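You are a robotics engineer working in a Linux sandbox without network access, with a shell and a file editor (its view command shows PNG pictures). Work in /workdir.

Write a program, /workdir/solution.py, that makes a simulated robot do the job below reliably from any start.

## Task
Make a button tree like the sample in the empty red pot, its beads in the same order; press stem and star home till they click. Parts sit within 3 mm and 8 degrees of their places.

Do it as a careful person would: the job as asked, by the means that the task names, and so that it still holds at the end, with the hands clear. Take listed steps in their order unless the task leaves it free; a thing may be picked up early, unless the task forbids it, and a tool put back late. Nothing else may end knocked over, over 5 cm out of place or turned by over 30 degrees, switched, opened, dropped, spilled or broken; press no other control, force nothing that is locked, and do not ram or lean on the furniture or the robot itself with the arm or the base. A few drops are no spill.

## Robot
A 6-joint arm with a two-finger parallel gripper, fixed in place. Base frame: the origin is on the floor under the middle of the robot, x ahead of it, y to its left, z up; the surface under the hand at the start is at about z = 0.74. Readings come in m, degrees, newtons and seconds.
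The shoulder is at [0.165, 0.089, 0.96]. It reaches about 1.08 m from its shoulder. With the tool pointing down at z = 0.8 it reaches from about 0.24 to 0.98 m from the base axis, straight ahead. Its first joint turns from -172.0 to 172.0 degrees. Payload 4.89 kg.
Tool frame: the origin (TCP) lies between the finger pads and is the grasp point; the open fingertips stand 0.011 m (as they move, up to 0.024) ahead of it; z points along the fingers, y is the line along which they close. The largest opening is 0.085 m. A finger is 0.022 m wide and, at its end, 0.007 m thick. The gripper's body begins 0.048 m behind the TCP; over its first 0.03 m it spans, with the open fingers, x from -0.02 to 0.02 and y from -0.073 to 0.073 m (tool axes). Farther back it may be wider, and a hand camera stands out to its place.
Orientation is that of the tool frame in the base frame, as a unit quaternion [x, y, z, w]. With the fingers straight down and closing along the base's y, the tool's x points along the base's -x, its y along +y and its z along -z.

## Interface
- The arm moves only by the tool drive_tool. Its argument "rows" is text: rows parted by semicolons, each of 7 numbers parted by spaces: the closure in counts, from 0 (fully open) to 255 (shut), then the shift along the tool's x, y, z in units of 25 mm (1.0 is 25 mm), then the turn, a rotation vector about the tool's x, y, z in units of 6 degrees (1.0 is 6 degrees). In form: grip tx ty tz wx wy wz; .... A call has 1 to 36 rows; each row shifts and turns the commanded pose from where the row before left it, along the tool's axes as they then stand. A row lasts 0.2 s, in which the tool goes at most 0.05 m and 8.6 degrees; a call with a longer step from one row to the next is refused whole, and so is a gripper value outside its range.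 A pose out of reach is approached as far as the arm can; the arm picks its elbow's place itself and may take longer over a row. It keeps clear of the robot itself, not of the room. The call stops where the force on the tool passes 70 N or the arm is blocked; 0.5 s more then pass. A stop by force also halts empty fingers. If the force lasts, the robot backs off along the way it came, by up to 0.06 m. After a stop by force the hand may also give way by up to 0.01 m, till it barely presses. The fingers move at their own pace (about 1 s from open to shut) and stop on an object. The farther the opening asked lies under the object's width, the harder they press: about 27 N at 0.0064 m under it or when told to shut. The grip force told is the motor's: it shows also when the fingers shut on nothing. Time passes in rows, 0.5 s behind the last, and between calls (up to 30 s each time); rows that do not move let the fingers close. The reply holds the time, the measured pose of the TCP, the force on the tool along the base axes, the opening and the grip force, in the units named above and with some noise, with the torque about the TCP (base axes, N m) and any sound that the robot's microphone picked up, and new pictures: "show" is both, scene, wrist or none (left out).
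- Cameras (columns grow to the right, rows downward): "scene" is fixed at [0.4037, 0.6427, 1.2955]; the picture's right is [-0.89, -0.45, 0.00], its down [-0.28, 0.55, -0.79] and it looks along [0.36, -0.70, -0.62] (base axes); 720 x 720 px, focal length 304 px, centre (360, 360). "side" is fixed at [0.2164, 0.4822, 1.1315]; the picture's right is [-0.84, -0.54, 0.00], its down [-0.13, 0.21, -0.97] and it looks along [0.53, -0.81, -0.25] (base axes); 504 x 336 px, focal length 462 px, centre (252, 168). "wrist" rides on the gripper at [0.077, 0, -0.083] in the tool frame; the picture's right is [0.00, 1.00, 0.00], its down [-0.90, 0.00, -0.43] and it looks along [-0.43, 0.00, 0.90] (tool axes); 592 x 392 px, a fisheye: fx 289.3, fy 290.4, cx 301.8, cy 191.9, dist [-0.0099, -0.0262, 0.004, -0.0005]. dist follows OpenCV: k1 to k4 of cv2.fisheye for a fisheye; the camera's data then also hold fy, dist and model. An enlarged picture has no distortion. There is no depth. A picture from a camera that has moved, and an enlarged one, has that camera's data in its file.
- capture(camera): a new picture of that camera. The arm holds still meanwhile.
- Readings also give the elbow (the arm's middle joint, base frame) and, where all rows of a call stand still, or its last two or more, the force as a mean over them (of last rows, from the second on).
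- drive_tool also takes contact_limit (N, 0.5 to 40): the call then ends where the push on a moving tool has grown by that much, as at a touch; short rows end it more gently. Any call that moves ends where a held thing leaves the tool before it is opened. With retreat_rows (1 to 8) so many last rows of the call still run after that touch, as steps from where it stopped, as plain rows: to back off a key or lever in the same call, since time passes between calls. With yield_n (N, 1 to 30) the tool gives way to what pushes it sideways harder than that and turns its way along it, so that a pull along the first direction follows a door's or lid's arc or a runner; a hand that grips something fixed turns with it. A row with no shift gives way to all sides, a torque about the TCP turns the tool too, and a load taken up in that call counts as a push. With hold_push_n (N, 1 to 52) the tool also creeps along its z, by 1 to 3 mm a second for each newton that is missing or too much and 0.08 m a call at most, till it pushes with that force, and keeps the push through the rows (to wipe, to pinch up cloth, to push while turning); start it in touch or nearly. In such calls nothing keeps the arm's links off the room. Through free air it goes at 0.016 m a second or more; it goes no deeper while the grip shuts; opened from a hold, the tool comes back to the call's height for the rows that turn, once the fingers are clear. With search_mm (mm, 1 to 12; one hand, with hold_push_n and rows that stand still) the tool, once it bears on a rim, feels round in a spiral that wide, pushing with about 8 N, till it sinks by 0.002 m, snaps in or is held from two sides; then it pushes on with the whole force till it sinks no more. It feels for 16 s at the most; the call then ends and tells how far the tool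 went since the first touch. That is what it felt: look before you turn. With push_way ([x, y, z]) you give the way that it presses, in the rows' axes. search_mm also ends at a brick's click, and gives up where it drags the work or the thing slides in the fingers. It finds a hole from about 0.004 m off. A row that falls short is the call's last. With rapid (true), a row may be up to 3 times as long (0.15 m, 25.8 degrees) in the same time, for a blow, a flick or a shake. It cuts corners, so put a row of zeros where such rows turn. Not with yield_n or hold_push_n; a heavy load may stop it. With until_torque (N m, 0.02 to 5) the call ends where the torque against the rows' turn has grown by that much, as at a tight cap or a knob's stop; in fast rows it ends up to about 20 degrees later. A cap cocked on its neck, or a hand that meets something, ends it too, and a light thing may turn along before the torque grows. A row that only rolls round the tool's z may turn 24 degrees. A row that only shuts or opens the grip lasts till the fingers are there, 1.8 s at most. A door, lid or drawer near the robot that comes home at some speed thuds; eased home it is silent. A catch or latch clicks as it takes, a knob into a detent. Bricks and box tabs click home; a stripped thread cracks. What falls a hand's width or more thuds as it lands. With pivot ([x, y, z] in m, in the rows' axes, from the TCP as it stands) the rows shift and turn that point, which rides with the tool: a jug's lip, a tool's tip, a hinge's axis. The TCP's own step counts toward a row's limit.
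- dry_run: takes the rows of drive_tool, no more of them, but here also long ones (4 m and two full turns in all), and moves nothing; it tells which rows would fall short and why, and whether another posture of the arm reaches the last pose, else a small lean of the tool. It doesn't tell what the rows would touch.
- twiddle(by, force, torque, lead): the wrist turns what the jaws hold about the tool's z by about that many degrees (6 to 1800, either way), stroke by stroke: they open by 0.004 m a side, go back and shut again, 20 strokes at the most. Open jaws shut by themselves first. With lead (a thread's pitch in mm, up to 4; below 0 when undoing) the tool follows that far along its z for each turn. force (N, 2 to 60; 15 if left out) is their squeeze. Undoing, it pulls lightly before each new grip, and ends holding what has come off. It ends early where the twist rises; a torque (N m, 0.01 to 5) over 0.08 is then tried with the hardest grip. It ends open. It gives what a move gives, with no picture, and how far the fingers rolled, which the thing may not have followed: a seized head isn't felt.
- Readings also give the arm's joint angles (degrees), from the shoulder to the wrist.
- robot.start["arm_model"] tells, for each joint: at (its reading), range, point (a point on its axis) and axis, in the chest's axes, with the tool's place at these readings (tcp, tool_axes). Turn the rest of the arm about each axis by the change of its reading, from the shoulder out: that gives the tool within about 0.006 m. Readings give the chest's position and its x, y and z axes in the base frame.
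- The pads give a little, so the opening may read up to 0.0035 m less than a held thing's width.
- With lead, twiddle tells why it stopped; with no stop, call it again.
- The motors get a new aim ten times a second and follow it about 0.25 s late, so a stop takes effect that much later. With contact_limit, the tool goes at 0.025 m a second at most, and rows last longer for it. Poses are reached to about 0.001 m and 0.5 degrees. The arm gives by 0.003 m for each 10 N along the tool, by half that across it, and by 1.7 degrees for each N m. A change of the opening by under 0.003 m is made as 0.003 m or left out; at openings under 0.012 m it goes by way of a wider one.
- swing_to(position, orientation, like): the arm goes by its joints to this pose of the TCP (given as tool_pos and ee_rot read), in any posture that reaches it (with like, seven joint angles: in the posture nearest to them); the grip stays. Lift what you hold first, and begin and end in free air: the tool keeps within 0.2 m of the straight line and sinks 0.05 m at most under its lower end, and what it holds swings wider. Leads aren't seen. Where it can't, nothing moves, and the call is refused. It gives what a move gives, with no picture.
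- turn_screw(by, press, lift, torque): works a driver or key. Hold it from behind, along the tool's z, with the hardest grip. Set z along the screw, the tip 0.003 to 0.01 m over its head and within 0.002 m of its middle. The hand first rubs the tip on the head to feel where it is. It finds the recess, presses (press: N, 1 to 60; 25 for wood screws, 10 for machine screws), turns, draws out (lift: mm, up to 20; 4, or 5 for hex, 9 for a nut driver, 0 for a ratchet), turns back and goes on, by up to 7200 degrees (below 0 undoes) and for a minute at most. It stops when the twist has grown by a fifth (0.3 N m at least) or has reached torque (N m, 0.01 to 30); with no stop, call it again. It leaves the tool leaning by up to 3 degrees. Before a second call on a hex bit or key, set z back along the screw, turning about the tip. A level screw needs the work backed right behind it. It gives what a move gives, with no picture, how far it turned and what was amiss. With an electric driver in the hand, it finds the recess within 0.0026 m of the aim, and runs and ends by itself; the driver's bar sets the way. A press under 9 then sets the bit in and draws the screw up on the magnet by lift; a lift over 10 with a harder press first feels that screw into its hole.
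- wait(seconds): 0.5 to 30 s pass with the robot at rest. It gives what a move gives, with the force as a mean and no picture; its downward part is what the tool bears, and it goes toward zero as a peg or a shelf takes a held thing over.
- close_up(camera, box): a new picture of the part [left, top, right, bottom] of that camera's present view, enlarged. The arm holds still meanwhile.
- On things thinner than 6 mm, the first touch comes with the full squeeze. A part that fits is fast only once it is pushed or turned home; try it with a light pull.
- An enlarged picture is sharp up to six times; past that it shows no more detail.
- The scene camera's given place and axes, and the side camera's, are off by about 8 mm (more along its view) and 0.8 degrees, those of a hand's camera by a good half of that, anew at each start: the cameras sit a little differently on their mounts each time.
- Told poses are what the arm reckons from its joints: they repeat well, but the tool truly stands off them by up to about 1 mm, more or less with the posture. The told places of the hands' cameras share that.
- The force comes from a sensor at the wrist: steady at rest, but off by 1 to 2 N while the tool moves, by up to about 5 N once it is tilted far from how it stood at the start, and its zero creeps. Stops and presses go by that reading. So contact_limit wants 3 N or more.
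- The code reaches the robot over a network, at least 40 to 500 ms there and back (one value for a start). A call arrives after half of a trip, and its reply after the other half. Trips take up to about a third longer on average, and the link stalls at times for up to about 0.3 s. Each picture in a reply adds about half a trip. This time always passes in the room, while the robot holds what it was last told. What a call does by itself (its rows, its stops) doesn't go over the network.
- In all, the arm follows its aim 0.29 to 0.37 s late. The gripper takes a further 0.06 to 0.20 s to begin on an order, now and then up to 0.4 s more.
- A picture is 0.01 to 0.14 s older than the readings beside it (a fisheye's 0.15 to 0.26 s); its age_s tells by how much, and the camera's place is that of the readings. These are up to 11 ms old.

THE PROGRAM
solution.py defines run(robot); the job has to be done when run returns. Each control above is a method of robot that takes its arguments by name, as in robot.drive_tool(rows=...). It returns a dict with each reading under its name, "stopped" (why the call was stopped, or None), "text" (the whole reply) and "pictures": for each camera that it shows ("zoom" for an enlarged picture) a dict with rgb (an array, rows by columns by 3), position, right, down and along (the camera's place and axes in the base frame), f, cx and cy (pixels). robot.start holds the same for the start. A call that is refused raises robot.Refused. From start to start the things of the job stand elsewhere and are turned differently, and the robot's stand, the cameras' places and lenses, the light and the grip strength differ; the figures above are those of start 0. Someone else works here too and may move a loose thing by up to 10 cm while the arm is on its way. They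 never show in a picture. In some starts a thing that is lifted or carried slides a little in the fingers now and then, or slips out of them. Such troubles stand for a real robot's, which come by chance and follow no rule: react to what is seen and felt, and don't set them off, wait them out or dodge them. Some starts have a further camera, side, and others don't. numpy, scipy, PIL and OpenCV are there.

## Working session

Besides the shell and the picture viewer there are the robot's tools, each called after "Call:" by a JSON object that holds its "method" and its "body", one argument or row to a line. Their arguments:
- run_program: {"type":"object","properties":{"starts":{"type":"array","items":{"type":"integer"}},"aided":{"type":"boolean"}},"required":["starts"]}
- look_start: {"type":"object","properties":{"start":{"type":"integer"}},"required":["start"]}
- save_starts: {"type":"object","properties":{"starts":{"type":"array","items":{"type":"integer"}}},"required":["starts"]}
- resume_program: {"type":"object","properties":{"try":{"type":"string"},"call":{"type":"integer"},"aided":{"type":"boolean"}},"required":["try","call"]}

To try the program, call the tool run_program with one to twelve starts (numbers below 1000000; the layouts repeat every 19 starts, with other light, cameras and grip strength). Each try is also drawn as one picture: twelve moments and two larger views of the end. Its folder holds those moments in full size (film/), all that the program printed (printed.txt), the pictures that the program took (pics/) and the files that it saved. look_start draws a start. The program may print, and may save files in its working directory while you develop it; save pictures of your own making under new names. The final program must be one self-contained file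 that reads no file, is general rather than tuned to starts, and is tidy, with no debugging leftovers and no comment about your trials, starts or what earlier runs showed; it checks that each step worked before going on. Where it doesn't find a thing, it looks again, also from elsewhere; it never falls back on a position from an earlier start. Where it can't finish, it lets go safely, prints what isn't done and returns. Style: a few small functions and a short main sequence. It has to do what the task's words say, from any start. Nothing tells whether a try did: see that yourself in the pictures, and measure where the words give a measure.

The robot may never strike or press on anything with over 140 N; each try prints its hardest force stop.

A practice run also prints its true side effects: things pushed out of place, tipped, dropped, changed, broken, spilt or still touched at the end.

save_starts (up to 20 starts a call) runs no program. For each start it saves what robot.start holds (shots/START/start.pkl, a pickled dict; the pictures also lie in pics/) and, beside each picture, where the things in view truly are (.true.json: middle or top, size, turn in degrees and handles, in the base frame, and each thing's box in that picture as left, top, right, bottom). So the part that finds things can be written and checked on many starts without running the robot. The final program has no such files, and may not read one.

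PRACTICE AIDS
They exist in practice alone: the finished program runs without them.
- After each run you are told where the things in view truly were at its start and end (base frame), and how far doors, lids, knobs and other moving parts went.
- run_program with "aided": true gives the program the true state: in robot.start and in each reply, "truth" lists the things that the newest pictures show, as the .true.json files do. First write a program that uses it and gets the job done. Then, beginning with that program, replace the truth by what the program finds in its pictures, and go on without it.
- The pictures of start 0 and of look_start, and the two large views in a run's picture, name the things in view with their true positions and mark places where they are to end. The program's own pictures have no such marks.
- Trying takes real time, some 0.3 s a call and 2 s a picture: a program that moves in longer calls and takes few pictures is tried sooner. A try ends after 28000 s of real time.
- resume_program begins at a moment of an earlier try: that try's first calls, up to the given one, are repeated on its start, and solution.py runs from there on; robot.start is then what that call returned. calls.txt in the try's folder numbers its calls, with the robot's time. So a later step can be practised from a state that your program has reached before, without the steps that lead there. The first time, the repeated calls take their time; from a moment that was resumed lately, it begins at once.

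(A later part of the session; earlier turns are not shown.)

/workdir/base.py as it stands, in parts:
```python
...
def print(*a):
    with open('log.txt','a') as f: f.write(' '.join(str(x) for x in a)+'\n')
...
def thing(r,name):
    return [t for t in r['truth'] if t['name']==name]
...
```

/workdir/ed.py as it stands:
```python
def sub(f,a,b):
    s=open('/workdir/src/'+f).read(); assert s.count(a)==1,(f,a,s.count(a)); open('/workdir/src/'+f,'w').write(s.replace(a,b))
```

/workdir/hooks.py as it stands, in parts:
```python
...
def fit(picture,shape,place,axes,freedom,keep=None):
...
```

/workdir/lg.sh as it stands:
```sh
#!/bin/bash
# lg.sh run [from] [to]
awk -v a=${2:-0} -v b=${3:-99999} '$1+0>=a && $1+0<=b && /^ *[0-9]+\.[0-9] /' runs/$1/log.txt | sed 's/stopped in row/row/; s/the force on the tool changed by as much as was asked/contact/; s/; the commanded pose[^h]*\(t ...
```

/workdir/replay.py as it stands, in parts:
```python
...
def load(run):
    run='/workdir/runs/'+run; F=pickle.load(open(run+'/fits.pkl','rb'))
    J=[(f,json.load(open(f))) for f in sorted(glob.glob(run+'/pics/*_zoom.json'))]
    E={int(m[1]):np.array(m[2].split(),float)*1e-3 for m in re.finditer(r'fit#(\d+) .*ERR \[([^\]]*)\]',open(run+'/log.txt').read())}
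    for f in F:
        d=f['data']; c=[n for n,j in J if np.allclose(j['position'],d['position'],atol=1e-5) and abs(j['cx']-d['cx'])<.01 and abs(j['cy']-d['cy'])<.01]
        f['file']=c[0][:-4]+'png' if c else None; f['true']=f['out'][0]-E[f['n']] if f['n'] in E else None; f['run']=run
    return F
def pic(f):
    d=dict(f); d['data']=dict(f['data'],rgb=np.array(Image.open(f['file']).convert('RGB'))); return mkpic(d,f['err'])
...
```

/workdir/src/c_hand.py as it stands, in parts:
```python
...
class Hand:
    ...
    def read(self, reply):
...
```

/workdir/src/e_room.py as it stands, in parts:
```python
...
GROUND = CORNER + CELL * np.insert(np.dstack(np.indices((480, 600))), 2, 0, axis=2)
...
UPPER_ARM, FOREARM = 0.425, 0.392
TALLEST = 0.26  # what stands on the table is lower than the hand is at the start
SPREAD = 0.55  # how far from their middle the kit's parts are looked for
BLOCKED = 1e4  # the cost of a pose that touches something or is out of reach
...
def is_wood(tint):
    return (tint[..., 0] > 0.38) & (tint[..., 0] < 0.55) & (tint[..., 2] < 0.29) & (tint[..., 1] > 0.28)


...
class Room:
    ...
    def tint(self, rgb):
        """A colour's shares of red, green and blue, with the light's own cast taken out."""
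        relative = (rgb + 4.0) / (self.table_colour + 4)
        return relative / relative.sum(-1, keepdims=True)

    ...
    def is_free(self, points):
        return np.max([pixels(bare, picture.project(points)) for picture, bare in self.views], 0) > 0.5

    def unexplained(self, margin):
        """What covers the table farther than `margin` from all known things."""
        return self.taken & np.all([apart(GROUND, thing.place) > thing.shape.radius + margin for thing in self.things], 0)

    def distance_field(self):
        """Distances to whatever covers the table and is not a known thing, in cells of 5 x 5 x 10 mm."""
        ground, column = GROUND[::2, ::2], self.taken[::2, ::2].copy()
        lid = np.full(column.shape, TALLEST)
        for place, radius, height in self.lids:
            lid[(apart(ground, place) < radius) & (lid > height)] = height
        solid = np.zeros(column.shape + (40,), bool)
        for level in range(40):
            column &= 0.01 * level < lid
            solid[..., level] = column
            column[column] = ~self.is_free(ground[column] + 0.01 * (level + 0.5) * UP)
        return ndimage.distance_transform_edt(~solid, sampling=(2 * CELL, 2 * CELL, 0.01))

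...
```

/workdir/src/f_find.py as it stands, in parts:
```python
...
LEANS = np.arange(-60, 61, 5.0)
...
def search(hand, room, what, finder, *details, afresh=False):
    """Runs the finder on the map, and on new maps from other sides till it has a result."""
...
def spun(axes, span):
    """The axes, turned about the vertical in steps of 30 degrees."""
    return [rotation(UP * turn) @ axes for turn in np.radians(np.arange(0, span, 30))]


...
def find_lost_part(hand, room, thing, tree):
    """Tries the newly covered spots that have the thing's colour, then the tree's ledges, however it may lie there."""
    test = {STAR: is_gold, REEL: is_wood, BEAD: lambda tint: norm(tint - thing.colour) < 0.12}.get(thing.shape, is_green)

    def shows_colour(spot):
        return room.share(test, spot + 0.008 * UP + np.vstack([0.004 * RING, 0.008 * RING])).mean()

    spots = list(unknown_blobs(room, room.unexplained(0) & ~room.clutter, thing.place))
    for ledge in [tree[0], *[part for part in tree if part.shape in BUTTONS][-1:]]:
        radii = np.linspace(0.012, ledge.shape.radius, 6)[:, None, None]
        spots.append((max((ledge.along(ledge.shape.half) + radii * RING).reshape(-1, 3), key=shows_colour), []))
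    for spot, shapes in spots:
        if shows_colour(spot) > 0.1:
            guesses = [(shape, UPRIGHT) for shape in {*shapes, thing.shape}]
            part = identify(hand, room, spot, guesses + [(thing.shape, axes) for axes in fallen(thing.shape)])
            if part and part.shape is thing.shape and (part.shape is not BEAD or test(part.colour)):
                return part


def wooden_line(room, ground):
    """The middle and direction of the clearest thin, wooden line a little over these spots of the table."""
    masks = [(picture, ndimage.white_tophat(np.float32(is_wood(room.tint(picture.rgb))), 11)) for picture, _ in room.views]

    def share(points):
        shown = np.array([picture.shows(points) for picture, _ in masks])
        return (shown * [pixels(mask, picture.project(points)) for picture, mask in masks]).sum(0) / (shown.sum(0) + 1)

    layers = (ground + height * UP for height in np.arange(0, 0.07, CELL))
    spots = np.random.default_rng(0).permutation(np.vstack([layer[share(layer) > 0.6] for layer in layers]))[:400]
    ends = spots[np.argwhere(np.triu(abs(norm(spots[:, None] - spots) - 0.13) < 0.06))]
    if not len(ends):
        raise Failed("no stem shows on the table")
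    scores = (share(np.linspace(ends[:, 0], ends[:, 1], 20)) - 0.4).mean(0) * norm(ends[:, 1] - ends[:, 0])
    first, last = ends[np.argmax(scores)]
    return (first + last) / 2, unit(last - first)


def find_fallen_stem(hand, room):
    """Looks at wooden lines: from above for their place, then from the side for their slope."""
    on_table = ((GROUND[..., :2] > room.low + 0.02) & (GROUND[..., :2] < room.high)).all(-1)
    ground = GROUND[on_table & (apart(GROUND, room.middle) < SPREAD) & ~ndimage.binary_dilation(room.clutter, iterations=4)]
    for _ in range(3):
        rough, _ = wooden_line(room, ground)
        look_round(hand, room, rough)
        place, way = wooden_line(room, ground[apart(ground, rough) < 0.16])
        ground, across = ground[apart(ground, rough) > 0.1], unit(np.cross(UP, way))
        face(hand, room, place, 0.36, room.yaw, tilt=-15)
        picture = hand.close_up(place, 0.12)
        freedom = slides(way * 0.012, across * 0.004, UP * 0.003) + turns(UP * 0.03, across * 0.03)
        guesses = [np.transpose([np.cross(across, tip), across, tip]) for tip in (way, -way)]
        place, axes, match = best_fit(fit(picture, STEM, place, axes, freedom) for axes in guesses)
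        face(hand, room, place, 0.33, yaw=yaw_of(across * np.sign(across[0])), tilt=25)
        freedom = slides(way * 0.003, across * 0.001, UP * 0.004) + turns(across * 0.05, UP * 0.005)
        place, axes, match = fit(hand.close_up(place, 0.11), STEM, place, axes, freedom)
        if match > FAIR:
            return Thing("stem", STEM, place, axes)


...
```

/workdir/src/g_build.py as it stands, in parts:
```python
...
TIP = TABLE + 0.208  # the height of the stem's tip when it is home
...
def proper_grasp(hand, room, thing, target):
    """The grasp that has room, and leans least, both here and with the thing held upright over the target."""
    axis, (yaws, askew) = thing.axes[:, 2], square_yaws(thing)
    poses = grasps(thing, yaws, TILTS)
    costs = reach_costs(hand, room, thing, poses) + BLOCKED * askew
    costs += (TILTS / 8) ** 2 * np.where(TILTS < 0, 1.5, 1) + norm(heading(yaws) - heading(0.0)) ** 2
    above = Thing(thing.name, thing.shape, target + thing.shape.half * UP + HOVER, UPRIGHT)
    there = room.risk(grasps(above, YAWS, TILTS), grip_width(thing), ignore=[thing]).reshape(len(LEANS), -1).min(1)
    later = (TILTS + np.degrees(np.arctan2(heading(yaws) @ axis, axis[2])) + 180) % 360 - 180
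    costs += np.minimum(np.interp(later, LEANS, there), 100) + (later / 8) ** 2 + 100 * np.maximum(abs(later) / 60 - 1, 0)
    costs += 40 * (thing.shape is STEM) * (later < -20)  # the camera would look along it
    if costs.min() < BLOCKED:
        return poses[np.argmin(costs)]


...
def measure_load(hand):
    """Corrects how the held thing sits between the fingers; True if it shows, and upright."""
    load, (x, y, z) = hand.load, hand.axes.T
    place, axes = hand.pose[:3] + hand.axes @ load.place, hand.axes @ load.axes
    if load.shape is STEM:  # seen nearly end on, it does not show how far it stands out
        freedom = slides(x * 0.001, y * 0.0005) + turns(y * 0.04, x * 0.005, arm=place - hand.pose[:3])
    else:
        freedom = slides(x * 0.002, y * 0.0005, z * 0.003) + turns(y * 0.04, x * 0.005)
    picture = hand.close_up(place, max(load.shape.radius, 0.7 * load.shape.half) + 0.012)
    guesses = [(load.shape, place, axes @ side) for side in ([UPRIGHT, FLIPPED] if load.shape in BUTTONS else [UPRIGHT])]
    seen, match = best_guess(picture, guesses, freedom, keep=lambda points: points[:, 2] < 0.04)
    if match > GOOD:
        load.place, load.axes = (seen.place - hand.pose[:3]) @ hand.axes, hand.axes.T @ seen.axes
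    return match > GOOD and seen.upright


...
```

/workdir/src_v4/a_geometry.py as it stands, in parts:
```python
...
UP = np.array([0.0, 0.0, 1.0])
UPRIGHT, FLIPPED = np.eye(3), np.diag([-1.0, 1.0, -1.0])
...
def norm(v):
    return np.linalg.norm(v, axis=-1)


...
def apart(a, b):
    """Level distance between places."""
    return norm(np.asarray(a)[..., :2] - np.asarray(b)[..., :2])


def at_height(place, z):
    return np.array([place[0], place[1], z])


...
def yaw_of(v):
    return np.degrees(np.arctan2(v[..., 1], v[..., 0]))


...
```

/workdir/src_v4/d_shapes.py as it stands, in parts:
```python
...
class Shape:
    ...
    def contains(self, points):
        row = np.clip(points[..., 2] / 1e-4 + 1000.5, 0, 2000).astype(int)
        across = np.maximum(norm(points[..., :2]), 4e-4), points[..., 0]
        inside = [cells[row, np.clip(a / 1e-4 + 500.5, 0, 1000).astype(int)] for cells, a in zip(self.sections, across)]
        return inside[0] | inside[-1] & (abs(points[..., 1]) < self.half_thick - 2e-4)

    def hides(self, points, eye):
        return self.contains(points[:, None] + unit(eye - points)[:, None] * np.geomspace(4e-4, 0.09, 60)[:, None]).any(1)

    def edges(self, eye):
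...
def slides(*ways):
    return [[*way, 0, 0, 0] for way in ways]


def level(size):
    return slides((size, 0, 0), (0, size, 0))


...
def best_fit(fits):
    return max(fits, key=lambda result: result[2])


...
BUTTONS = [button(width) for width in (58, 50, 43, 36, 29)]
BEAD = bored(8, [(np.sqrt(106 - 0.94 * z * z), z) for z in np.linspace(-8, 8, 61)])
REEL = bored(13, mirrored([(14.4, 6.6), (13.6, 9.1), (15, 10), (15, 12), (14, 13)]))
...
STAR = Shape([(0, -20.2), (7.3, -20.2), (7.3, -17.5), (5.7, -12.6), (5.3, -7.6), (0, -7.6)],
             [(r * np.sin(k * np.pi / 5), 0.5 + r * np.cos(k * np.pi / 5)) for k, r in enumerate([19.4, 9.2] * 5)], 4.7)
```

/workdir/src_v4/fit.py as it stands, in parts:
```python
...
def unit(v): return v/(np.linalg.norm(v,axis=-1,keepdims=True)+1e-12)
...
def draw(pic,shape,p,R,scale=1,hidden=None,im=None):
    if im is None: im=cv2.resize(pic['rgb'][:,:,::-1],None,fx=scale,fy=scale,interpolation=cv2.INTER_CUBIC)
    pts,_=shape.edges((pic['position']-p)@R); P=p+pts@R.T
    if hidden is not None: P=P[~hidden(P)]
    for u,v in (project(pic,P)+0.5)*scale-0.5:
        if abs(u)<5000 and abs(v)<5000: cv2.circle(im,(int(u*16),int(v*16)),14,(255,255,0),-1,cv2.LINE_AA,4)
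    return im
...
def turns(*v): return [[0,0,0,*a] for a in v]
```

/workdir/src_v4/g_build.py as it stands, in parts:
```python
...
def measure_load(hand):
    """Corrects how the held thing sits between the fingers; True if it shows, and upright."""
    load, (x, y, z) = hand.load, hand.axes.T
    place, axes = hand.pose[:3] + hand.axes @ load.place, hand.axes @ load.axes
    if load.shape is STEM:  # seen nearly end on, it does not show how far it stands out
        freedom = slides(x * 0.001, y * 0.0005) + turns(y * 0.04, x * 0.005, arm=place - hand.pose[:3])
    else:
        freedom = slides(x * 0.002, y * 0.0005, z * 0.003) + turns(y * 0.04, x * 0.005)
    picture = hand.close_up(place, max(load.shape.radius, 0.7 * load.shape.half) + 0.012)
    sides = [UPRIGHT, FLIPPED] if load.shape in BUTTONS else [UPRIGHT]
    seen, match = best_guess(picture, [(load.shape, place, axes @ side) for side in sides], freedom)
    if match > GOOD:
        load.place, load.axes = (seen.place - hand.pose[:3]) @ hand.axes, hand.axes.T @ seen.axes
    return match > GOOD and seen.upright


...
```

```bash
cd /workdir && cat mont.py | head -20; cat > /tmp/ss.py <<'E'
import sys; sys.path.insert(0,'/workdir')
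from replay import *
ims=[]
for s in range(200,212):
    F=load(f'034_start{s}')
    f=[f for f in F if f['shape']=='B58' and 0.8<f['place'][2]<0.83][0]; p=pic(f)
    top=at_height(f['out'][0],TIP+0.01)
    r=best_fit(fit(p,STAR,top,ax,level(0.002)+slides(UP*0.002)+turns(UP*0.2)) for ax in spun(UPRIGHT,180))
    print(s,f['out'][0],'star yaw',round(yaw_of(r[1][:,0])%180),'m %.2f'%r[2],'view',round(yaw_of(top-p.eye)))
    ims.append(cv2.resize(draw(p,STAR,r[0],r[1]),(300,300)))
cv2.imwrite('/tmp/h.png',np.vstack([np.hstack(ims[i:i+4]) for i in (0,4,8)]))
E
python3 /tmp/ss.py
```

```text
import sys,cv2,numpy as np
def mont(files,out,cols=3,h=500):
    ims=[]
    for f in files:
        im=cv2.imread(f) if isinstance(f,str) else f
        s=h/im.shape[0]
        im=cv2.resize(im,None,fx=s,fy=s,interpolation=cv2.INTER_CUBIC if s>1 else cv2.INTER_AREA)
        if isinstance(f,str): cv2.putText(im,f.split('/')[-1][:-4],(3,14),0,0.45,(0,255,255),1)
        ims.append(im)
    rows=[np.hstack([i[:h] for i in ims[k:k+cols]]) for k in range(0,len(ims),cols)]
    w=max(r.shape[1] for r in rows)
    cv2.imwrite(out,np.vstack([np.pad(r,((0,0),(0,w-r.shape[1]),(0,0))) for r in rows]))
if __name__=='__main__':
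    mont(sys.argv[4:],sys.argv[1],int(sys.argv[2]),int(sys.argv[3]))
200 [ 1.0148 -0.2164  0.8166] star yaw 97 m 0.42 view -10
201 [ 0.9112 -0.0581  0.8163] star yaw 81 m 0.52 view 0
202 [ 0.9283 -0.2178  0.8163] star yaw 100 m 0.56 view -10
203 [ 0.9073 -0.1461  0.8141] star yaw 93 m 0.56 view -10
204 [ 0.8892 -0.1529  0.8166] star yaw 83 m 0.53 view -10
205 [ 0.9796 -0.1423  0.815 ] star yaw 87 m 0.49 view -10
206 [ 0.9343 -0.3338  0.8165] star yaw 72 m 0.52 view -20
207 [ 1.0512 -0.1373  0.8162] star yaw 108 m 0.57 view -9
208 [ 1.0076 -0.2688  0.8143] star yaw 98 m 0.57 view -21
209 [ 0.9206 -0.262   0.8174] star yaw 74 m 0.55 view -19
210 [ 0.9897 -0.244   0.8154] star yaw 98 m 0.55 view -19
211 [ 0.9919 -0.2512  0.8163] star yaw 83 m 0.47 view -19
```

View /tmp/h.png

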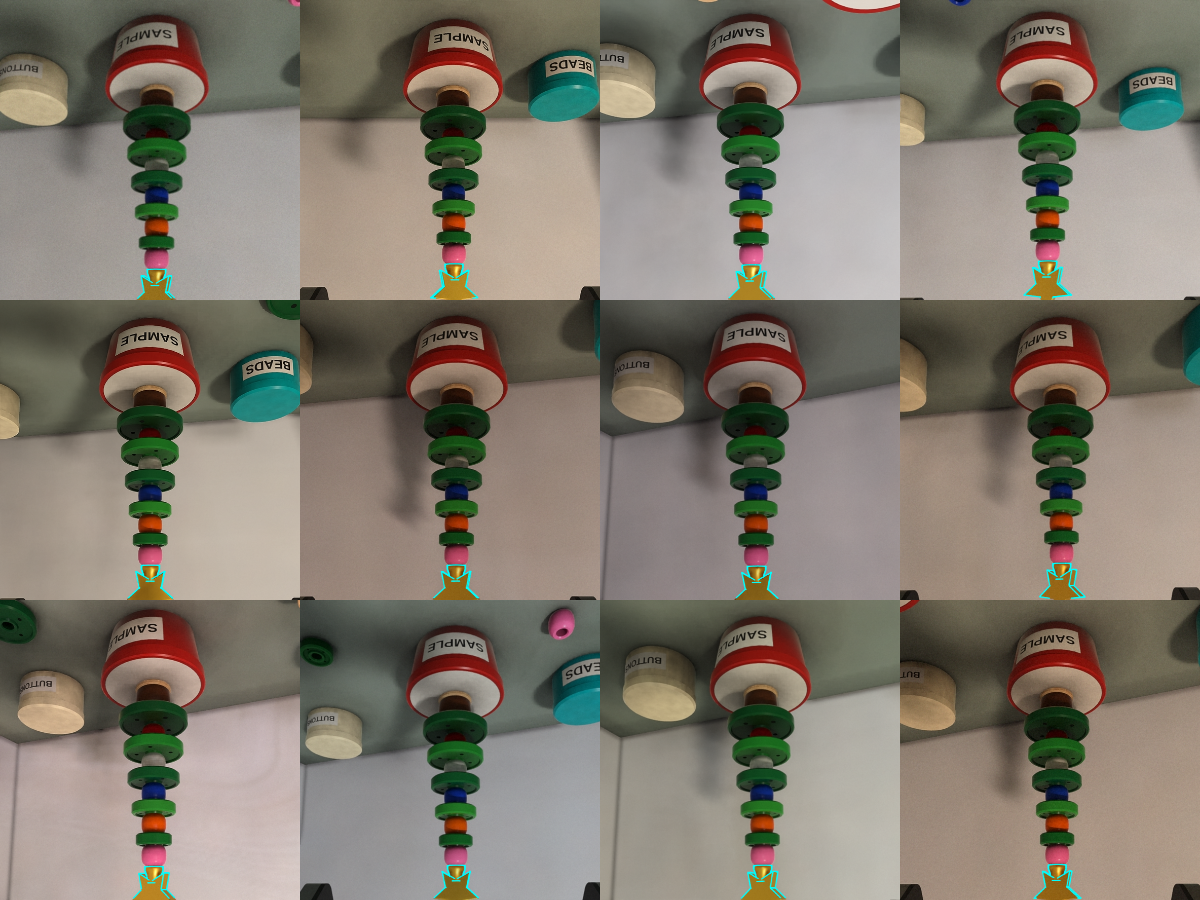

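```bash
cd /workdir && cat > near.py <<'E'
import sys,re,glob,collections,numpy as np
M=collections.defaultdict(list)
for run in sorted(sum((glob.glob(f'/workdir/runs/{r}_*') for r in sys.argv[1:]),[])):
    L=open(run+'/log.txt').read().split('\n'); ctx='';name=run.split('/')[-1]; grp={}
    for i,l in enumerate(L):
        w=l.split()
        if len(w)<2: continue
        if w[1] in('sits_on','look_at_top','identify','add','calibrate','read_tree','find_again','start_on','survey','lay_aside'): ctx=w[1]
        m=re.search(r'fit#(\d+) (\S+) m=(\S+) at \[(.*?)\]',l)
        if m: k=(w[0],ctx,m[2] if ctx!='identify' else '*'); grp[k]=max(grp.get(k,(0,0)),(float(m[3]),int(m[1])))
        if 'NOTE' in l or 'Traceback' in l: print(name,l[:140])
        if 'stop:' in l:
            prev=[x for x in L[:i] if re.match(r' *[\d.]+ [a-z]',x) and ' lower ' not in x and 'stop:' not in x][-1].split()[1]
            if prev not in('press_home',) : print(name,w[0],'ctx',ctx,prev,re.sub(r'stop:.*?heard','',l)[8:110] )
    for (t,c,s),(m,n) in grp.items(): M[c,'B' if re.match(r'B\d',s) else s].append((m,name[4:]+'#%d'%n))
for k,v in sorted(M.items()):
    v=sorted(x for x in v if x[0]>0.25)
    if v: print(k,len(v),'med',v[len(v)//2][0],v[:3])
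E
python3 near.py 034 | cut -c1-200
```

```text
034_start201 208.5 ctx look_at_top go   None F [ 0.  -0.5 -1. ] pose [ 0.638  -0.0397  0.9517 -0.2189  9.4034] gap 0.0081
034_start201 241.3 ctx look_at_top go   None F [ 0.  -0.1 -0.1] pose [ 0.7243 -0.1456  0.8795  6.6466  3.3177] gap 0.0185
034_start204 243.8 ctx look_at_top go   thud F [ 0.9 -0.3  0.5] pose [ 0.6204 -0.0937  0.9025  0.      0.    ] gap 0.0455
034_start205 283.5 ctx look_at_top go   None F [ 0.4 -0.4  0.2] pose [ 0.7157 -0.0163  0.8538 17.1267  1.8918] gap 0.0463
034_start205 717.2 ctx look_at_top go   None F [ 1.  -0.2 -0.6] pose [ 0.7292 -0.1622  0.8985  0.3513  3.7846] gap 0.0168
034_start205 781.8 ctx look_at_top go   None F [ 0.5  0.1 -0.4] pose [ 0.7187 -0.1619  0.8874  0.3438  3.6693] gap 0.0168
034_start206 280.0 ctx look_at_top go   thud F [-0.4  0.4  0.5] pose [ 0.6779 -0.2731  0.9037  0.3438  0.2292] gap 0.0455
034_start206 825.5 ctx look_at_top go   thud F [ 0.2  0.1 -0.3] pose [  0.6675  -0.3449   0.9828 -24.6914   8.399 ] gap 0.0
034_start206 951.8 ctx look_at_top go   None F [-2.3 -1.3 -1.4] pose [  0.6949  -0.2624   0.982   30.1233 -54.609 ] gap 0.0375
034_start206 958.6 ctx look_at_top go   None F [-2.1 -1.3 -1.6] pose [  0.6969  -0.2618   0.9821  30.1233 -54.609 ] gap 0.0375
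034_start206 965.3 ctx look_at_top go   None F [-2.2 -1.  -1.6] pose [  0.6918  -0.2642   0.982   30.1233 -54.609 ] gap 0.0375
034_start206 998.9 ctx lay_aside go   None F [ 0.8 -1.   2.8] pose [   0.8162   -0.258     0.7731 -100.0567  -54.7115] gap 0.0375
034_start207 303.4 ctx lay_aside go   None F [ 0.5 -0.3  1.9] pose [  0.6285   0.0035   0.775  -60.2132 -59.984 ] gap 0.0576
034_start207 388.9 ctx lay_aside go   None F [ 0.9 -1.1  0.4] pose [ 0.6197  0.0093  0.7773 79.9145 54.7576] gap 0.0576
034_start207 468.0 ctx lay_aside go   None F [ 1.1 -1.2  0.9] pose [ 0.6172  0.0006  0.7778 79.8728 50.0175] gap 0.0576
034_start209 195.7 ctx look_at_top go   None F [-0.3  0.   0.5] pose [ 0.4604 -0.2714  0.9609 -0.0016 -0.8021] gap 0.0076
034_start209 256.6 ctx look_at_top go   thud F [ 0.3  0.1 -0.2] pose [ 0.4608 -0.2701  0.9036 -0.3431  0.3431] gap 0.0455
034_start209 734.5 ctx look_at_top go   None F [ 0.9  0.1 -0.5] pose [  0.7815  -0.1962   0.8653 -21.1267   6.8625] gap 0.008
034_start210 468.6 ctx lay_aside go   None F [-0.7  3.6  2.4] pose [   0.6154   -0.0813    0.7675 -100.1531  -59.8843] gap 0.0425
034_start211 261.0 ctx look_at_top go   thud F [0.9 0.  0.6] pose [ 0.8257 -0.3114  0.9023 -0.1147  0.1147] gap 0.0455
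('add', 'B') 57 med 0.75 [(0.45, 'start203#92'), (0.45, 'start210#108'), (0.56, 'start203#110')]
('add', 'BEAD') 58 med 0.66 [(0.52, 'start200#104'), (0.53, 'start206#131'), (0.59, 'start200#113')]
('add', 'REEL') 12 med 0.75 [(0.64, 'start203#88'), (0.71, 'start200#86'), (0.73, 'start210#86')]
('add', 'STAR') 11 med 0.56 [(0.52, 'start209#174'), (0.54, 'start206#135'), (0.55, 'start202#147')]
('add', 'STEM') 12 med 0.58 [(0.55, 'start200#82'), (0.55, 'start210#82'), (0.56, 'start201#82')]
('calibrate', 'POT') 88 med 0.84 [(0.7, 'start204#7'), (0.72, 'start201#7'), (0.74, 'start205#7')]
('calibrate', 'STAR') 24 med 0.68 [(0.63, 'start200#14'), (0.63, 'start207#14'), (0.65, 'start200#22')]
('calibrate', 'STEM') 13 med 0.56 [(0.32, 'start202#22'), (0.53, 'start210#17'), (0.55, 'start203#17')]
('identify', '*') 161 med 0.73 [(0.49, 'start206#247'), (0.51, 'start200#67'), (0.51, 'start210#132')]
('look_at_top', 'B') 62 med 0.78 [(0.65, 'start207#218'), (0.68, 'start201#145'), (0.69, 'start200#102')]
('look_at_top', 'BEAD') 59 med 0.7 [(0.58, 'start200#106'), (0.62, 'start200#97'), (0.62, 'start205#127')]
('look_at_top', 'POT') 12 med 0.73 [(0.59, 'start210#83'), (0.64, 'start203#85'), (0.7, 'start201#83')]
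('look_at_top', 'REEL') 12 med 0.69 [(0.66, 'start200#88'), (0.66, 'start201#104'), (0.67, 'start209#90')]
('look_at_top', 'STAR') 12 med 0.6 [(0.32, 'start206#249'), (0.52, 'start205#202'), (0.56, 'start210#161')]
('look_at_top', 'STEM') 172 med 0.55 [(0.4, 'start209#171'), (0.41, 'start209#158'), (0.44, 'start206#288')]
('read_tree', 'B') 115 med 0.61 [(0.42, 'start208#157'), (0.45, 'start200#81'), (0.46, 'start209#199')]
('sits_on', 'B') 59 med 0.64 [(0.56, 'start200#121'), (0.58, 'start207#210'), (0.59, 'start200#112')]
('sits_on', 'BEAD') 59 med 0.53 [(0.48, 'start200#107'), (0.49, 'start200#98'), (0.49, 'start206#116')]
('sits_on', 'REEL') 12 med 0.73 [(0.7, 'start200#89'), (0.71, 'start211#87'), (0.72, 'start209#91')]
('sits_on', 'STAR') 11 med 0.63 [(0.55, 'start203#142'), (0.59, 'start211#138'), (0.6, 'start201#156')]
('sits_on', 'STEM') 12 med 0.58 [(0.49, 'start200#85'), (0.53, 'start203#87'), (0.56, 'start202#97')]
('survey', 'POT') 25 med 0.8 [(0.56, 'start204#1'), (0.57, 'start207#1'), (0.59, 'start209#1')]
('survey', 'STAR') 4 med 0.3 [(0.26, 'start206#186'), (0.3, 'start206#187'), (0.3, 'start206#301')]
```

```bash
cd /workdir && ./lg.sh 034_start206 900 1160 | grep -v "fit#.*STAR m=0.[0-2]" | grep -v "^ *10[2-6].*\(go\|fit\)" | cut -c1-140 | head -90
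```

```text
 904.0 fit#193 B36 m=0.14 at [ 0.5435 -0.3115 0.7445] moved [6. 3.5 0. ] ax [0. 0.] ERR [-133.5 -38.5 -71.5] tilt 0
 904.0 fit#194 B43 m=0.12 at [ 0.5391 -0.3151 0.7445] moved [ 1.6 -0.1 0. ] ax [0. 0.] ERR [-137.9 -42.1 -71.5] tilt 0
 904.0 fit#196 BEAD m=0.16 at [ 0.5499 -0.3185 0.748 ] moved [12.4 -3.5 0. ] ax [0. 0.] ERR [-127.1 -45.5 -81. ] tilt 0
 904.0 fit#197 REEL m=0.13 at [ 0.5328 -0.3106 0.753 ] moved [-4.7 4.4 0. ] ax [0. 0.] ERR [-145.2 -37.6 -46. ] tilt 0
 904.0 fit#198 B29 m=0.12 at [ 0.532 -0.3216 0.7445] moved [-5.5 -6.6 0. ] ax [0. 0.] ERR [-145. -48.6 -71.5] tilt 0
 904.0 fit#212 STAR m=0.40 at [ 0.5359 -0.3135 0.7461] moved [-1.6 1.5 0. ] ax [ 35.1 -45.1] ERR [-1.1 1.5 0.1] tilt 94
 904.0 fit#213 STAR m=0.40 at [ 0.536 -0.3135 0.7461] moved [-1.5 1.5 0. ] ax [ 35.1 -45.1] ERR [-1. 1.5 0.1] tilt 94
 904.0 fit#214 STAR m=0.41 at [ 0.5358 -0.3141 0.7461] moved [-1.7 0.9 0. ] ax [54.1 18.4] ERR [-1.2 0.9 0.1] tilt 94
 904.0 fit#215 STAR m=0.40 at [ 0.5361 -0.3143 0.7461] moved [-1.4 0.7 0. ] ax [54.3 17.7] ERR [-0.9 0.7 0.1] tilt 94
 904.0 fit#217 STAR m=0.45 at [ 0.5368 -0.3147 0.7461] moved [-0.7 0.3 0. ] ax [ 0. 57.2] ERR [-0.2 0.3 0.1] tilt 94
 904.0 fit#218 STAR m=0.45 at [ 0.5368 -0.3147 0.7461] moved [-0.7 0.3 0. ] ax [ 0. 57.2] ERR [-0.2 0.3 0.1] tilt 94
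 904.0 fit#219 STAR m=0.65 at [ 0.5372 -0.3143 0.7461] moved [-0.3 0.7 0. ] ax [-54.5 17.1] ERR [0.2 0.7 0.1] tilt 94
 904.0 fit#220 STAR m=0.66 at [ 0.5372 -0.3143 0.7461] moved [-0.3 0.7 0. ] ax [-54.5 17.1] ERR [0.2 0.7 0.1] tilt 94
 904.0 fit#221 STAR m=0.51 at [ 0.5371 -0.3136 0.7461] moved [-0.4 1.4 0. ] ax [-32.2 -47.3] ERR [0.1 1.4 0.1] tilt 94
 904.0 fit#222 STAR m=0.51 at [ 0.5371 -0.3136 0.7461] moved [-0.4 1.4 0. ] ax [-32.1 -47.3] ERR [0.1 1.4 0.1] tilt 94
 904.0 -> star [0.52 0.37 0.11] [-0.95 0.3 -0.07]
 918.4 go [ 0.5221 -0.3095 0.8047 -17.4219 40. ] call 329
 922.7 fit#247 STAR m=0.49 at [ 0.5383 -0.3147 0.7461] moved [ 1. -0.5 0. ] ax [-54.5 17.1] ERR [1.3 0.3 0.1] tilt 94
 934.1 put_on ('star', ([ 0.5383, -0.3147, 0.7461])) call 335
 934.1 start_on 30.0 call 335
 934.1 look_at_top 0.1804 30.0 call 335
 934.1 go [ 0.6899 -0.265 1.0431 30. 10. ] call 335
 939.2 fit#248 STEM m=0.46 at [ 0.6777 -0.2717 0.855 ] moved [0.2 0.1 0. ] ax [0.1 0.1] ERR [0.7 1.3 0. ] tilt 0
 939.2 go [ 0.6954 -0.2615 1.0072 30. -54.1024] call 337
 944.3 fit#249 STAR m=0.32 at [ 0.6785 -0.2704 0.9943] moved [0.7 1.4 1.3] ax [-0.5 -0.2] ERR [-0.5 2.6 0.3] tilt 7
 947.5 lower [ 0.6778 -0.2716 0.951 ] 0.003 call 340
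 949.8 -> foot off [0.1 0.4 0.5] F [-2.4 -1. -2.4]
 949.8 lower [ 0.6778 -0.2716 0.943 ] 0.001 call 341
 951.8 stop: row 5: contact heard None F [-2.3 -1.3 -1.4] pose [ 0.6949 -0.2624 0.982 30.1233 -54.609 ] gap 0.0375
 951.8 -> foot off [0.2 0.4 6.3] F [-2.3 -1.3 -1.4]
 954.2 lower [ 0.68 -0.2703 0.951 ] 0.003 call 343
 956.5 -> foot off [0.7 0.7 0.3] F [-2.3 -1.8 -2.4]
 956.5 lower [ 0.68 -0.2703 0.943 ] 0.001 call 344
 958.6 stop: row 6: contact heard None F [-2.1 -1.3 -1.6] pose [ 0.6969 -0.2618 0.9821 30.1233 -54.609 ] gap 0.0375
 958.6 -> foot off [ 0. -0.3 6.4] F [-2.1 -1.3 -1.6]
 961.0 lower [ 0.6757 -0.2728 0.951 ] 0.003 call 346
 963.3 -> foot off [-0.5 -0.4 0.1] F [-1.5 -1.6 -2.4]
 963.3 lower [ 0.6757 -0.2728 0.943 ] 0.001 call 347
 965.3 stop: row 5: contact heard None F [-2.2 -1. -1.6] pose [ 0.6918 -0.2642 0.982 30.1233 -54.609 ] gap 0.0375
 965.3 -> foot off [-0.7 -0.2 6.3] F [-2.2 -1. -1.6]
 967.7 lower [ 0.6766 -0.2694 0.951 ] 0.003 call 349
 970.0 -> foot off [-0. 0.3 0. ] F [-2. -1.3 -2.6]
 970.0 lower [ 0.6766 -0.2694 0.943 ] 0.001 call 350
 973.6 -> foot off [-0.1 0.4 0.4] F [-2. -1.2 -2.5]
 973.6 press_home call 351
 973.6 lower [ 0.6775 -0.2719 0.9428] 0.002 call 351
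 975.8 -> foot off [ 0.8 -0.6 -0.1] F [-2.3 -0.8 -2.8]
 975.8 lower [ 0.6775 -0.2719 0.9218] 0.001 18 call 352
 979.1 stop: row 12: contact heard None F [-2.2 -0.5 -1.7] pose [ 0.695 -0.2627 0.9732 30.233 -54.9919] gap 0.0375
 979.1 -> foot off [ 0.4 0.3 18.8] F [-2.2 -0.5 -1.7]
 979.1 lower [ 0.6775 -0.2719 0.9218] 0.001 24 call 353
 982.6 stop: row 13: contact heard None F [-2.5 -0.1 -0.6] pose [ 0.6942 -0.2629 0.9718 30.3186 -54.8288] gap 0.0375
 982.6 -> foot off [-0.3 0.1 17.4] F [-2.5 -0.1 -0.6]
 987.0 lay_aside ('star', ([ 0.5383, -0.3147, 0.7461])) call 355
 987.0 set_down call 355
 987.0 go [ 0.8159 -0.2587 0.8076 -100. -55. ] call 355
 998.9 stop: row 21: contact heard None F [ 0.8 -1. 2.8] pose [ 0.8162 -0.258 0.7731 -100.0567 -54.7115] gap 0.0375
1003.5 !!! lay_aside Failed: the star has to be taken anew
1003.5 !!! put_on Failed: the star has to be taken anew
1003.5 sits_on ('star', ([ 0.82, -0.24, 0.74])) -100.0567022945585 call 359
1003.5 go [ 0.6817 -0.2485 1.0887 -100. 25. ] call 359
1009.0 -> NOT ON
1009.0 sits_on ('star', ([ 0.82, -0.24, 0.74])) -50.22170420528897 call 361
1009.0 go [ 0.6623 -0.2537 1.0887 -50. 25. ] call 361
1017.9 -> NOT ON
1017.9 look_at_top 0.20000013037234876 0.0 call 363
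1017.9 go [ 0.6835 -0.2716 1.0609 0. 10. ] call 363
1026.5 find_again ('star', ([ 0.82, -0.24, 0.74])) call 365
1026.5 survey 0.0 call 365
1055.5 -> [ 0.243 -0.597] [1.0415 0.604 ] [ 0.705 -0.2625 0.74 ]
1073.9 fit#301 STAR m=0.30 at [0.8674 0.1378 0.7862] moved [14.9 2.8 0. ] ax [0. 0.] ERR [ 52.4 375.8 25.2] tilt 0
1073.9 identify [ 0.8125 -0.24 0.74 ] call 383
1073.9 go [ 0.7836 -0.24 0.9741 0. 5. ] call 383
1080.9 fit#307 B36 m=0.13 at [ 0.8158 -0.2375 0.7445] moved [3.3 2.5 0. ] ax [0. 0.] ERR [138.8 36.5 -71.5] tilt 0
1080.9 fit#308 STAR m=0.64 at [ 0.8154 -0.2372 0.7602] moved [2.9 2.8 0. ] ax [0. 0.] ERR [ 0.4 0.8 -0.8] tilt 0
1080.9 fit#309 BEAD m=0.19 at [ 0.8059 -0.2344 0.748 ] moved [-6.6 5.6 0. ] ax [0. 0.] ERR [128.9 39.6 -81. ] tilt 0
1080.9 fit#310 REEL m=0.16 at [ 0.8172 -0.2407 0.753 ] moved [ 4.7 -0.7 0. ] ax [0. 0.] ERR [140.2 33.3 -46. ] tilt 0
1080.9 fit#311 B29 m=0.17 at [ 0.8162 -0.2352 0.7445] moved [3.7 4.8 0. ] ax [0. 0.] ERR [139.2 38.8 -71.5] tilt 0
1080.9 fit#312 STAR m=0.64 at [ 0.8154 -0.2372 0.7602] moved [2.9 2.8 0. ] ax [0. 0.] ERR [ 0.4 0.8 -0.8] tilt 0
1080.9 fit#317 STAR m=0.64 at [ 0.8154 -0.2372 0.7602] moved [2.9 2.8 0. ] ax [0. 0.] ERR [ 0.4 0.8 -0.8] tilt 0
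1080.9 fit#318 STAR m=0.64 at [ 0.8154 -0.2372 0.7602] moved [2.9 2.8 0. ] ax [0. 0.] ERR [ 0.4 0.8 -0.8] tilt 0
1080.9 fit#323 STAR m=0.64 at [ 0.8154 -0.2372 0.7602] moved [2.9 2.8 0. ] ax [0. 0.] ERR [ 0.4 0.8 -0.8] tilt 0
1080.9 fit#336 STAR m=0.46 at [ 0.8172 -0.237 0.7555] moved [4.7 3. 0. ] ax [53.6 -9.6] ERR [ 2.2 1. -5.5] tilt 0
1080.9 fit#341 STAR m=0.49 at [ 0.8181 -0.2371 0.7555] moved [5.6 2.9 0. ] ax [-53.7 9.2] ERR [ 3.1 0.9 -5.5] tilt 0
1080.9 fit#342 STAR m=0.49 at [ 0.8181 -0.2371 0.7555] moved [5.6 2.9 0. ] ax [-53.7 9.1] ERR [ 3.1 0.9 -5.5] tilt 0
1080.9 fit#343 STAR m=0.39 at [ 0.818 -0.2372 0.7555] moved [5.5 2.8 0. ] ax [-54.2 5.2] ERR [ 3. 0.8 -5.5] tilt 0
1080.9 fit#347 STAR m=0.47 at [ 0.8172 -0.237 0.7555] moved [4.7 3. 0. ] ax [ 53.6 -10. ] ERR [ 2.2 1. -5.5] tilt 0
1080.9 fit#348 STAR m=0.47 at [ 0.8175 -0.237 0.7561] moved [5. 3. 0.] ax [33.1 -6.1] ERR [ 2.5 1. -4.9] tilt 0
1080.9 fit#354 STAR m=0.42 at [ 0.8176 -0.2372 0.7561] moved [5.1 2.8 0. ] ax [-33. 6.5] ERR [ 2.6 0.8 -4.9] tilt 0
1080.9 fit#359 STAR m=0.47 at [ 0.8175 -0.237 0.7561] moved [5. 3. 0.] ax [33.1 -6.1] ERR [ 2.5 1. -4.9] tilt 0
```

View /workdir/runs/034_start206/fit249.jpg

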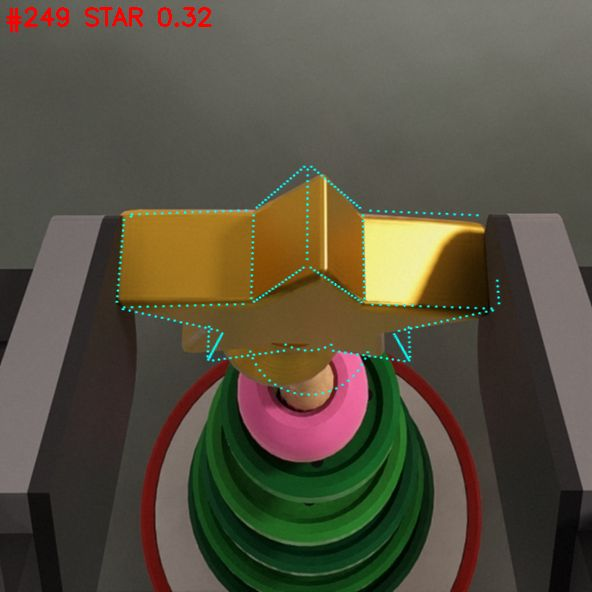

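```bash
cd /workdir && cp -r src src_v5 && awk 'length>120{print FILENAME":"FNR": "length}' src/[a-z]_*.py; python3 - <<'E'
import ast,re,collections
s=''.join(open(f).read() for f in sorted(__import__('glob').glob('/workdir/src/[a-z]_*.py')))
t=ast.parse(s); names=collections.Counter(re.findall(r'[A-Za-z_]\w*',s))
for n in ast.walk(t):
    if isinstance(n,(ast.FunctionDef,ast.ClassDef)) and names[n.name]<2: print('unused',n.name)
    if isinstance(n,ast.Name) and isinstance(n.ctx,ast.Store) and names[n.id]<2: print('unused',n.id)
    if isinstance(n,ast.Attribute) and isinstance(n.ctx,ast.Store) and names[n.attr]<2: print('unused attr',n.attr)
    if isinstance(n,ast.FunctionDef):
        used={x.id for x in ast.walk(n) if isinstance(x,ast.Name) and isinstance(x.ctx,ast.Load)}
        for a in n.args.args:
            if a.arg not in used and a.arg!='self': print('unused arg',n.name,a.arg)
        for x in ast.walk(n):
            if isinstance(x,ast.Name) and isinstance(x.ctx,ast.Store) and x.id not in used and x.id!='_': print('unused var',n.name,x.id)
        if n.end_lineno-n.lineno>24: print('long',n.name,n.end_lineno-n.lineno+1)
E
```

```text
src/d_shapes.py:55: 122
src/e_room.py:163: 122
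src/f_find.py:245: 121
src/f_find.py:264: 123
src/f_find.py:283: 124
src/g_build.py:58: 122
src/g_build.py:157: 121
long fit 41
long calibrate 27
long grip 28
unused run
```

```bash
cd /workdir && python3 - <<'E'
from ed import sub
sub('d_shapes.py','''        return self.contains(points[:, None] + unit(eye - points)[:, None] * np.geomspace(4e-4, 0.09, 60)[:, None]).any(1)
''','''        rays = points[:, None] + unit(eye - points)[:, None] * np.geomspace(4e-4, 0.09, 60)[:, None]
        return self.contains(rays).any(1)
''')
sub('e_room.py','''        return self.taken & np.all([apart(GROUND, thing.place) > thing.shape.radius + margin for thing in self.things], 0)
''','''        beside = [apart(GROUND, thing.place) - thing.shape.radius for thing in self.things]
        return self.taken & (np.min(beside, 0) > margin)
''')
sub('e_room.py','''        for level in range(40):
            column &= 0.01 * level < lid
            solid[..., level] = column
            column[column] = ~self.is_free(ground[column] + 0.01 * (level + 0.5) * UP)
''','''        for layer in range(40):
            column &= 0.01 * layer < lid
            solid[..., layer] = column
            column[column] = ~self.is_free(ground[column] + 0.01 * (layer + 0.5) * UP)
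''')
sub('e_room.py','''TALLEST = 0.26  # what stands on the table is lower than the hand is at the start
''','''TALLEST = 0.26  # the height given to an obstacle whose top no picture shows
''')
sub('f_find.py','''    test = {STAR: is_gold, REEL: is_wood, BEAD: lambda tint: norm(tint - thing.colour) < 0.12}.get(thing.shape, is_green)

''','''    tests = {STAR: is_gold, REEL: is_wood, BEAD: lambda tint: norm(tint - thing.colour) < 0.12}
    test = tests.get(thing.shape, is_green)

''')
sub('f_find.py','''    masks = [(picture, ndimage.white_tophat(np.float32(is_wood(room.tint(picture.rgb))), 11)) for picture, _ in room.views]
''','''    masks = [(picture, ndimage.white_tophat(np.float32(is_wood(room.tint(picture.rgb))), 11))
             for picture, _ in room.views]
''')
sub('f_find.py','''    ground = GROUND[on_table & (apart(GROUND, room.middle) < SPREAD) & ~ndimage.binary_dilation(room.clutter, iterations=4)]
''','''    was_bare = ~ndimage.binary_dilation(room.clutter, iterations=4)
    ground = GROUND[on_table & was_bare & (apart(GROUND, room.middle) < SPREAD)]
''')
sub('g_build.py','''    costs += np.minimum(np.interp(later, LEANS, there), 100) + (later / 8) ** 2 + 100 * np.maximum(abs(later) / 60 - 1, 0)
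''','''    costs += np.minimum(np.interp(later, LEANS, there), 100)
    costs += (later / 8) ** 2 + 100 * np.maximum(abs(later) / 60 - 1, 0)
''')
sub('g_build.py','''    guesses = [(load.shape, place, axes @ side) for side in ([UPRIGHT, FLIPPED] if load.shape in BUTTONS else [UPRIGHT])]
''','''    sides = [UPRIGHT, FLIPPED] if load.shape in BUTTONS else [UPRIGHT]
    guesses = [(load.shape, place, axes @ side) for side in sides]
''')
E
./mk.sh hooks.py
```

```text
1441 solution.py
```

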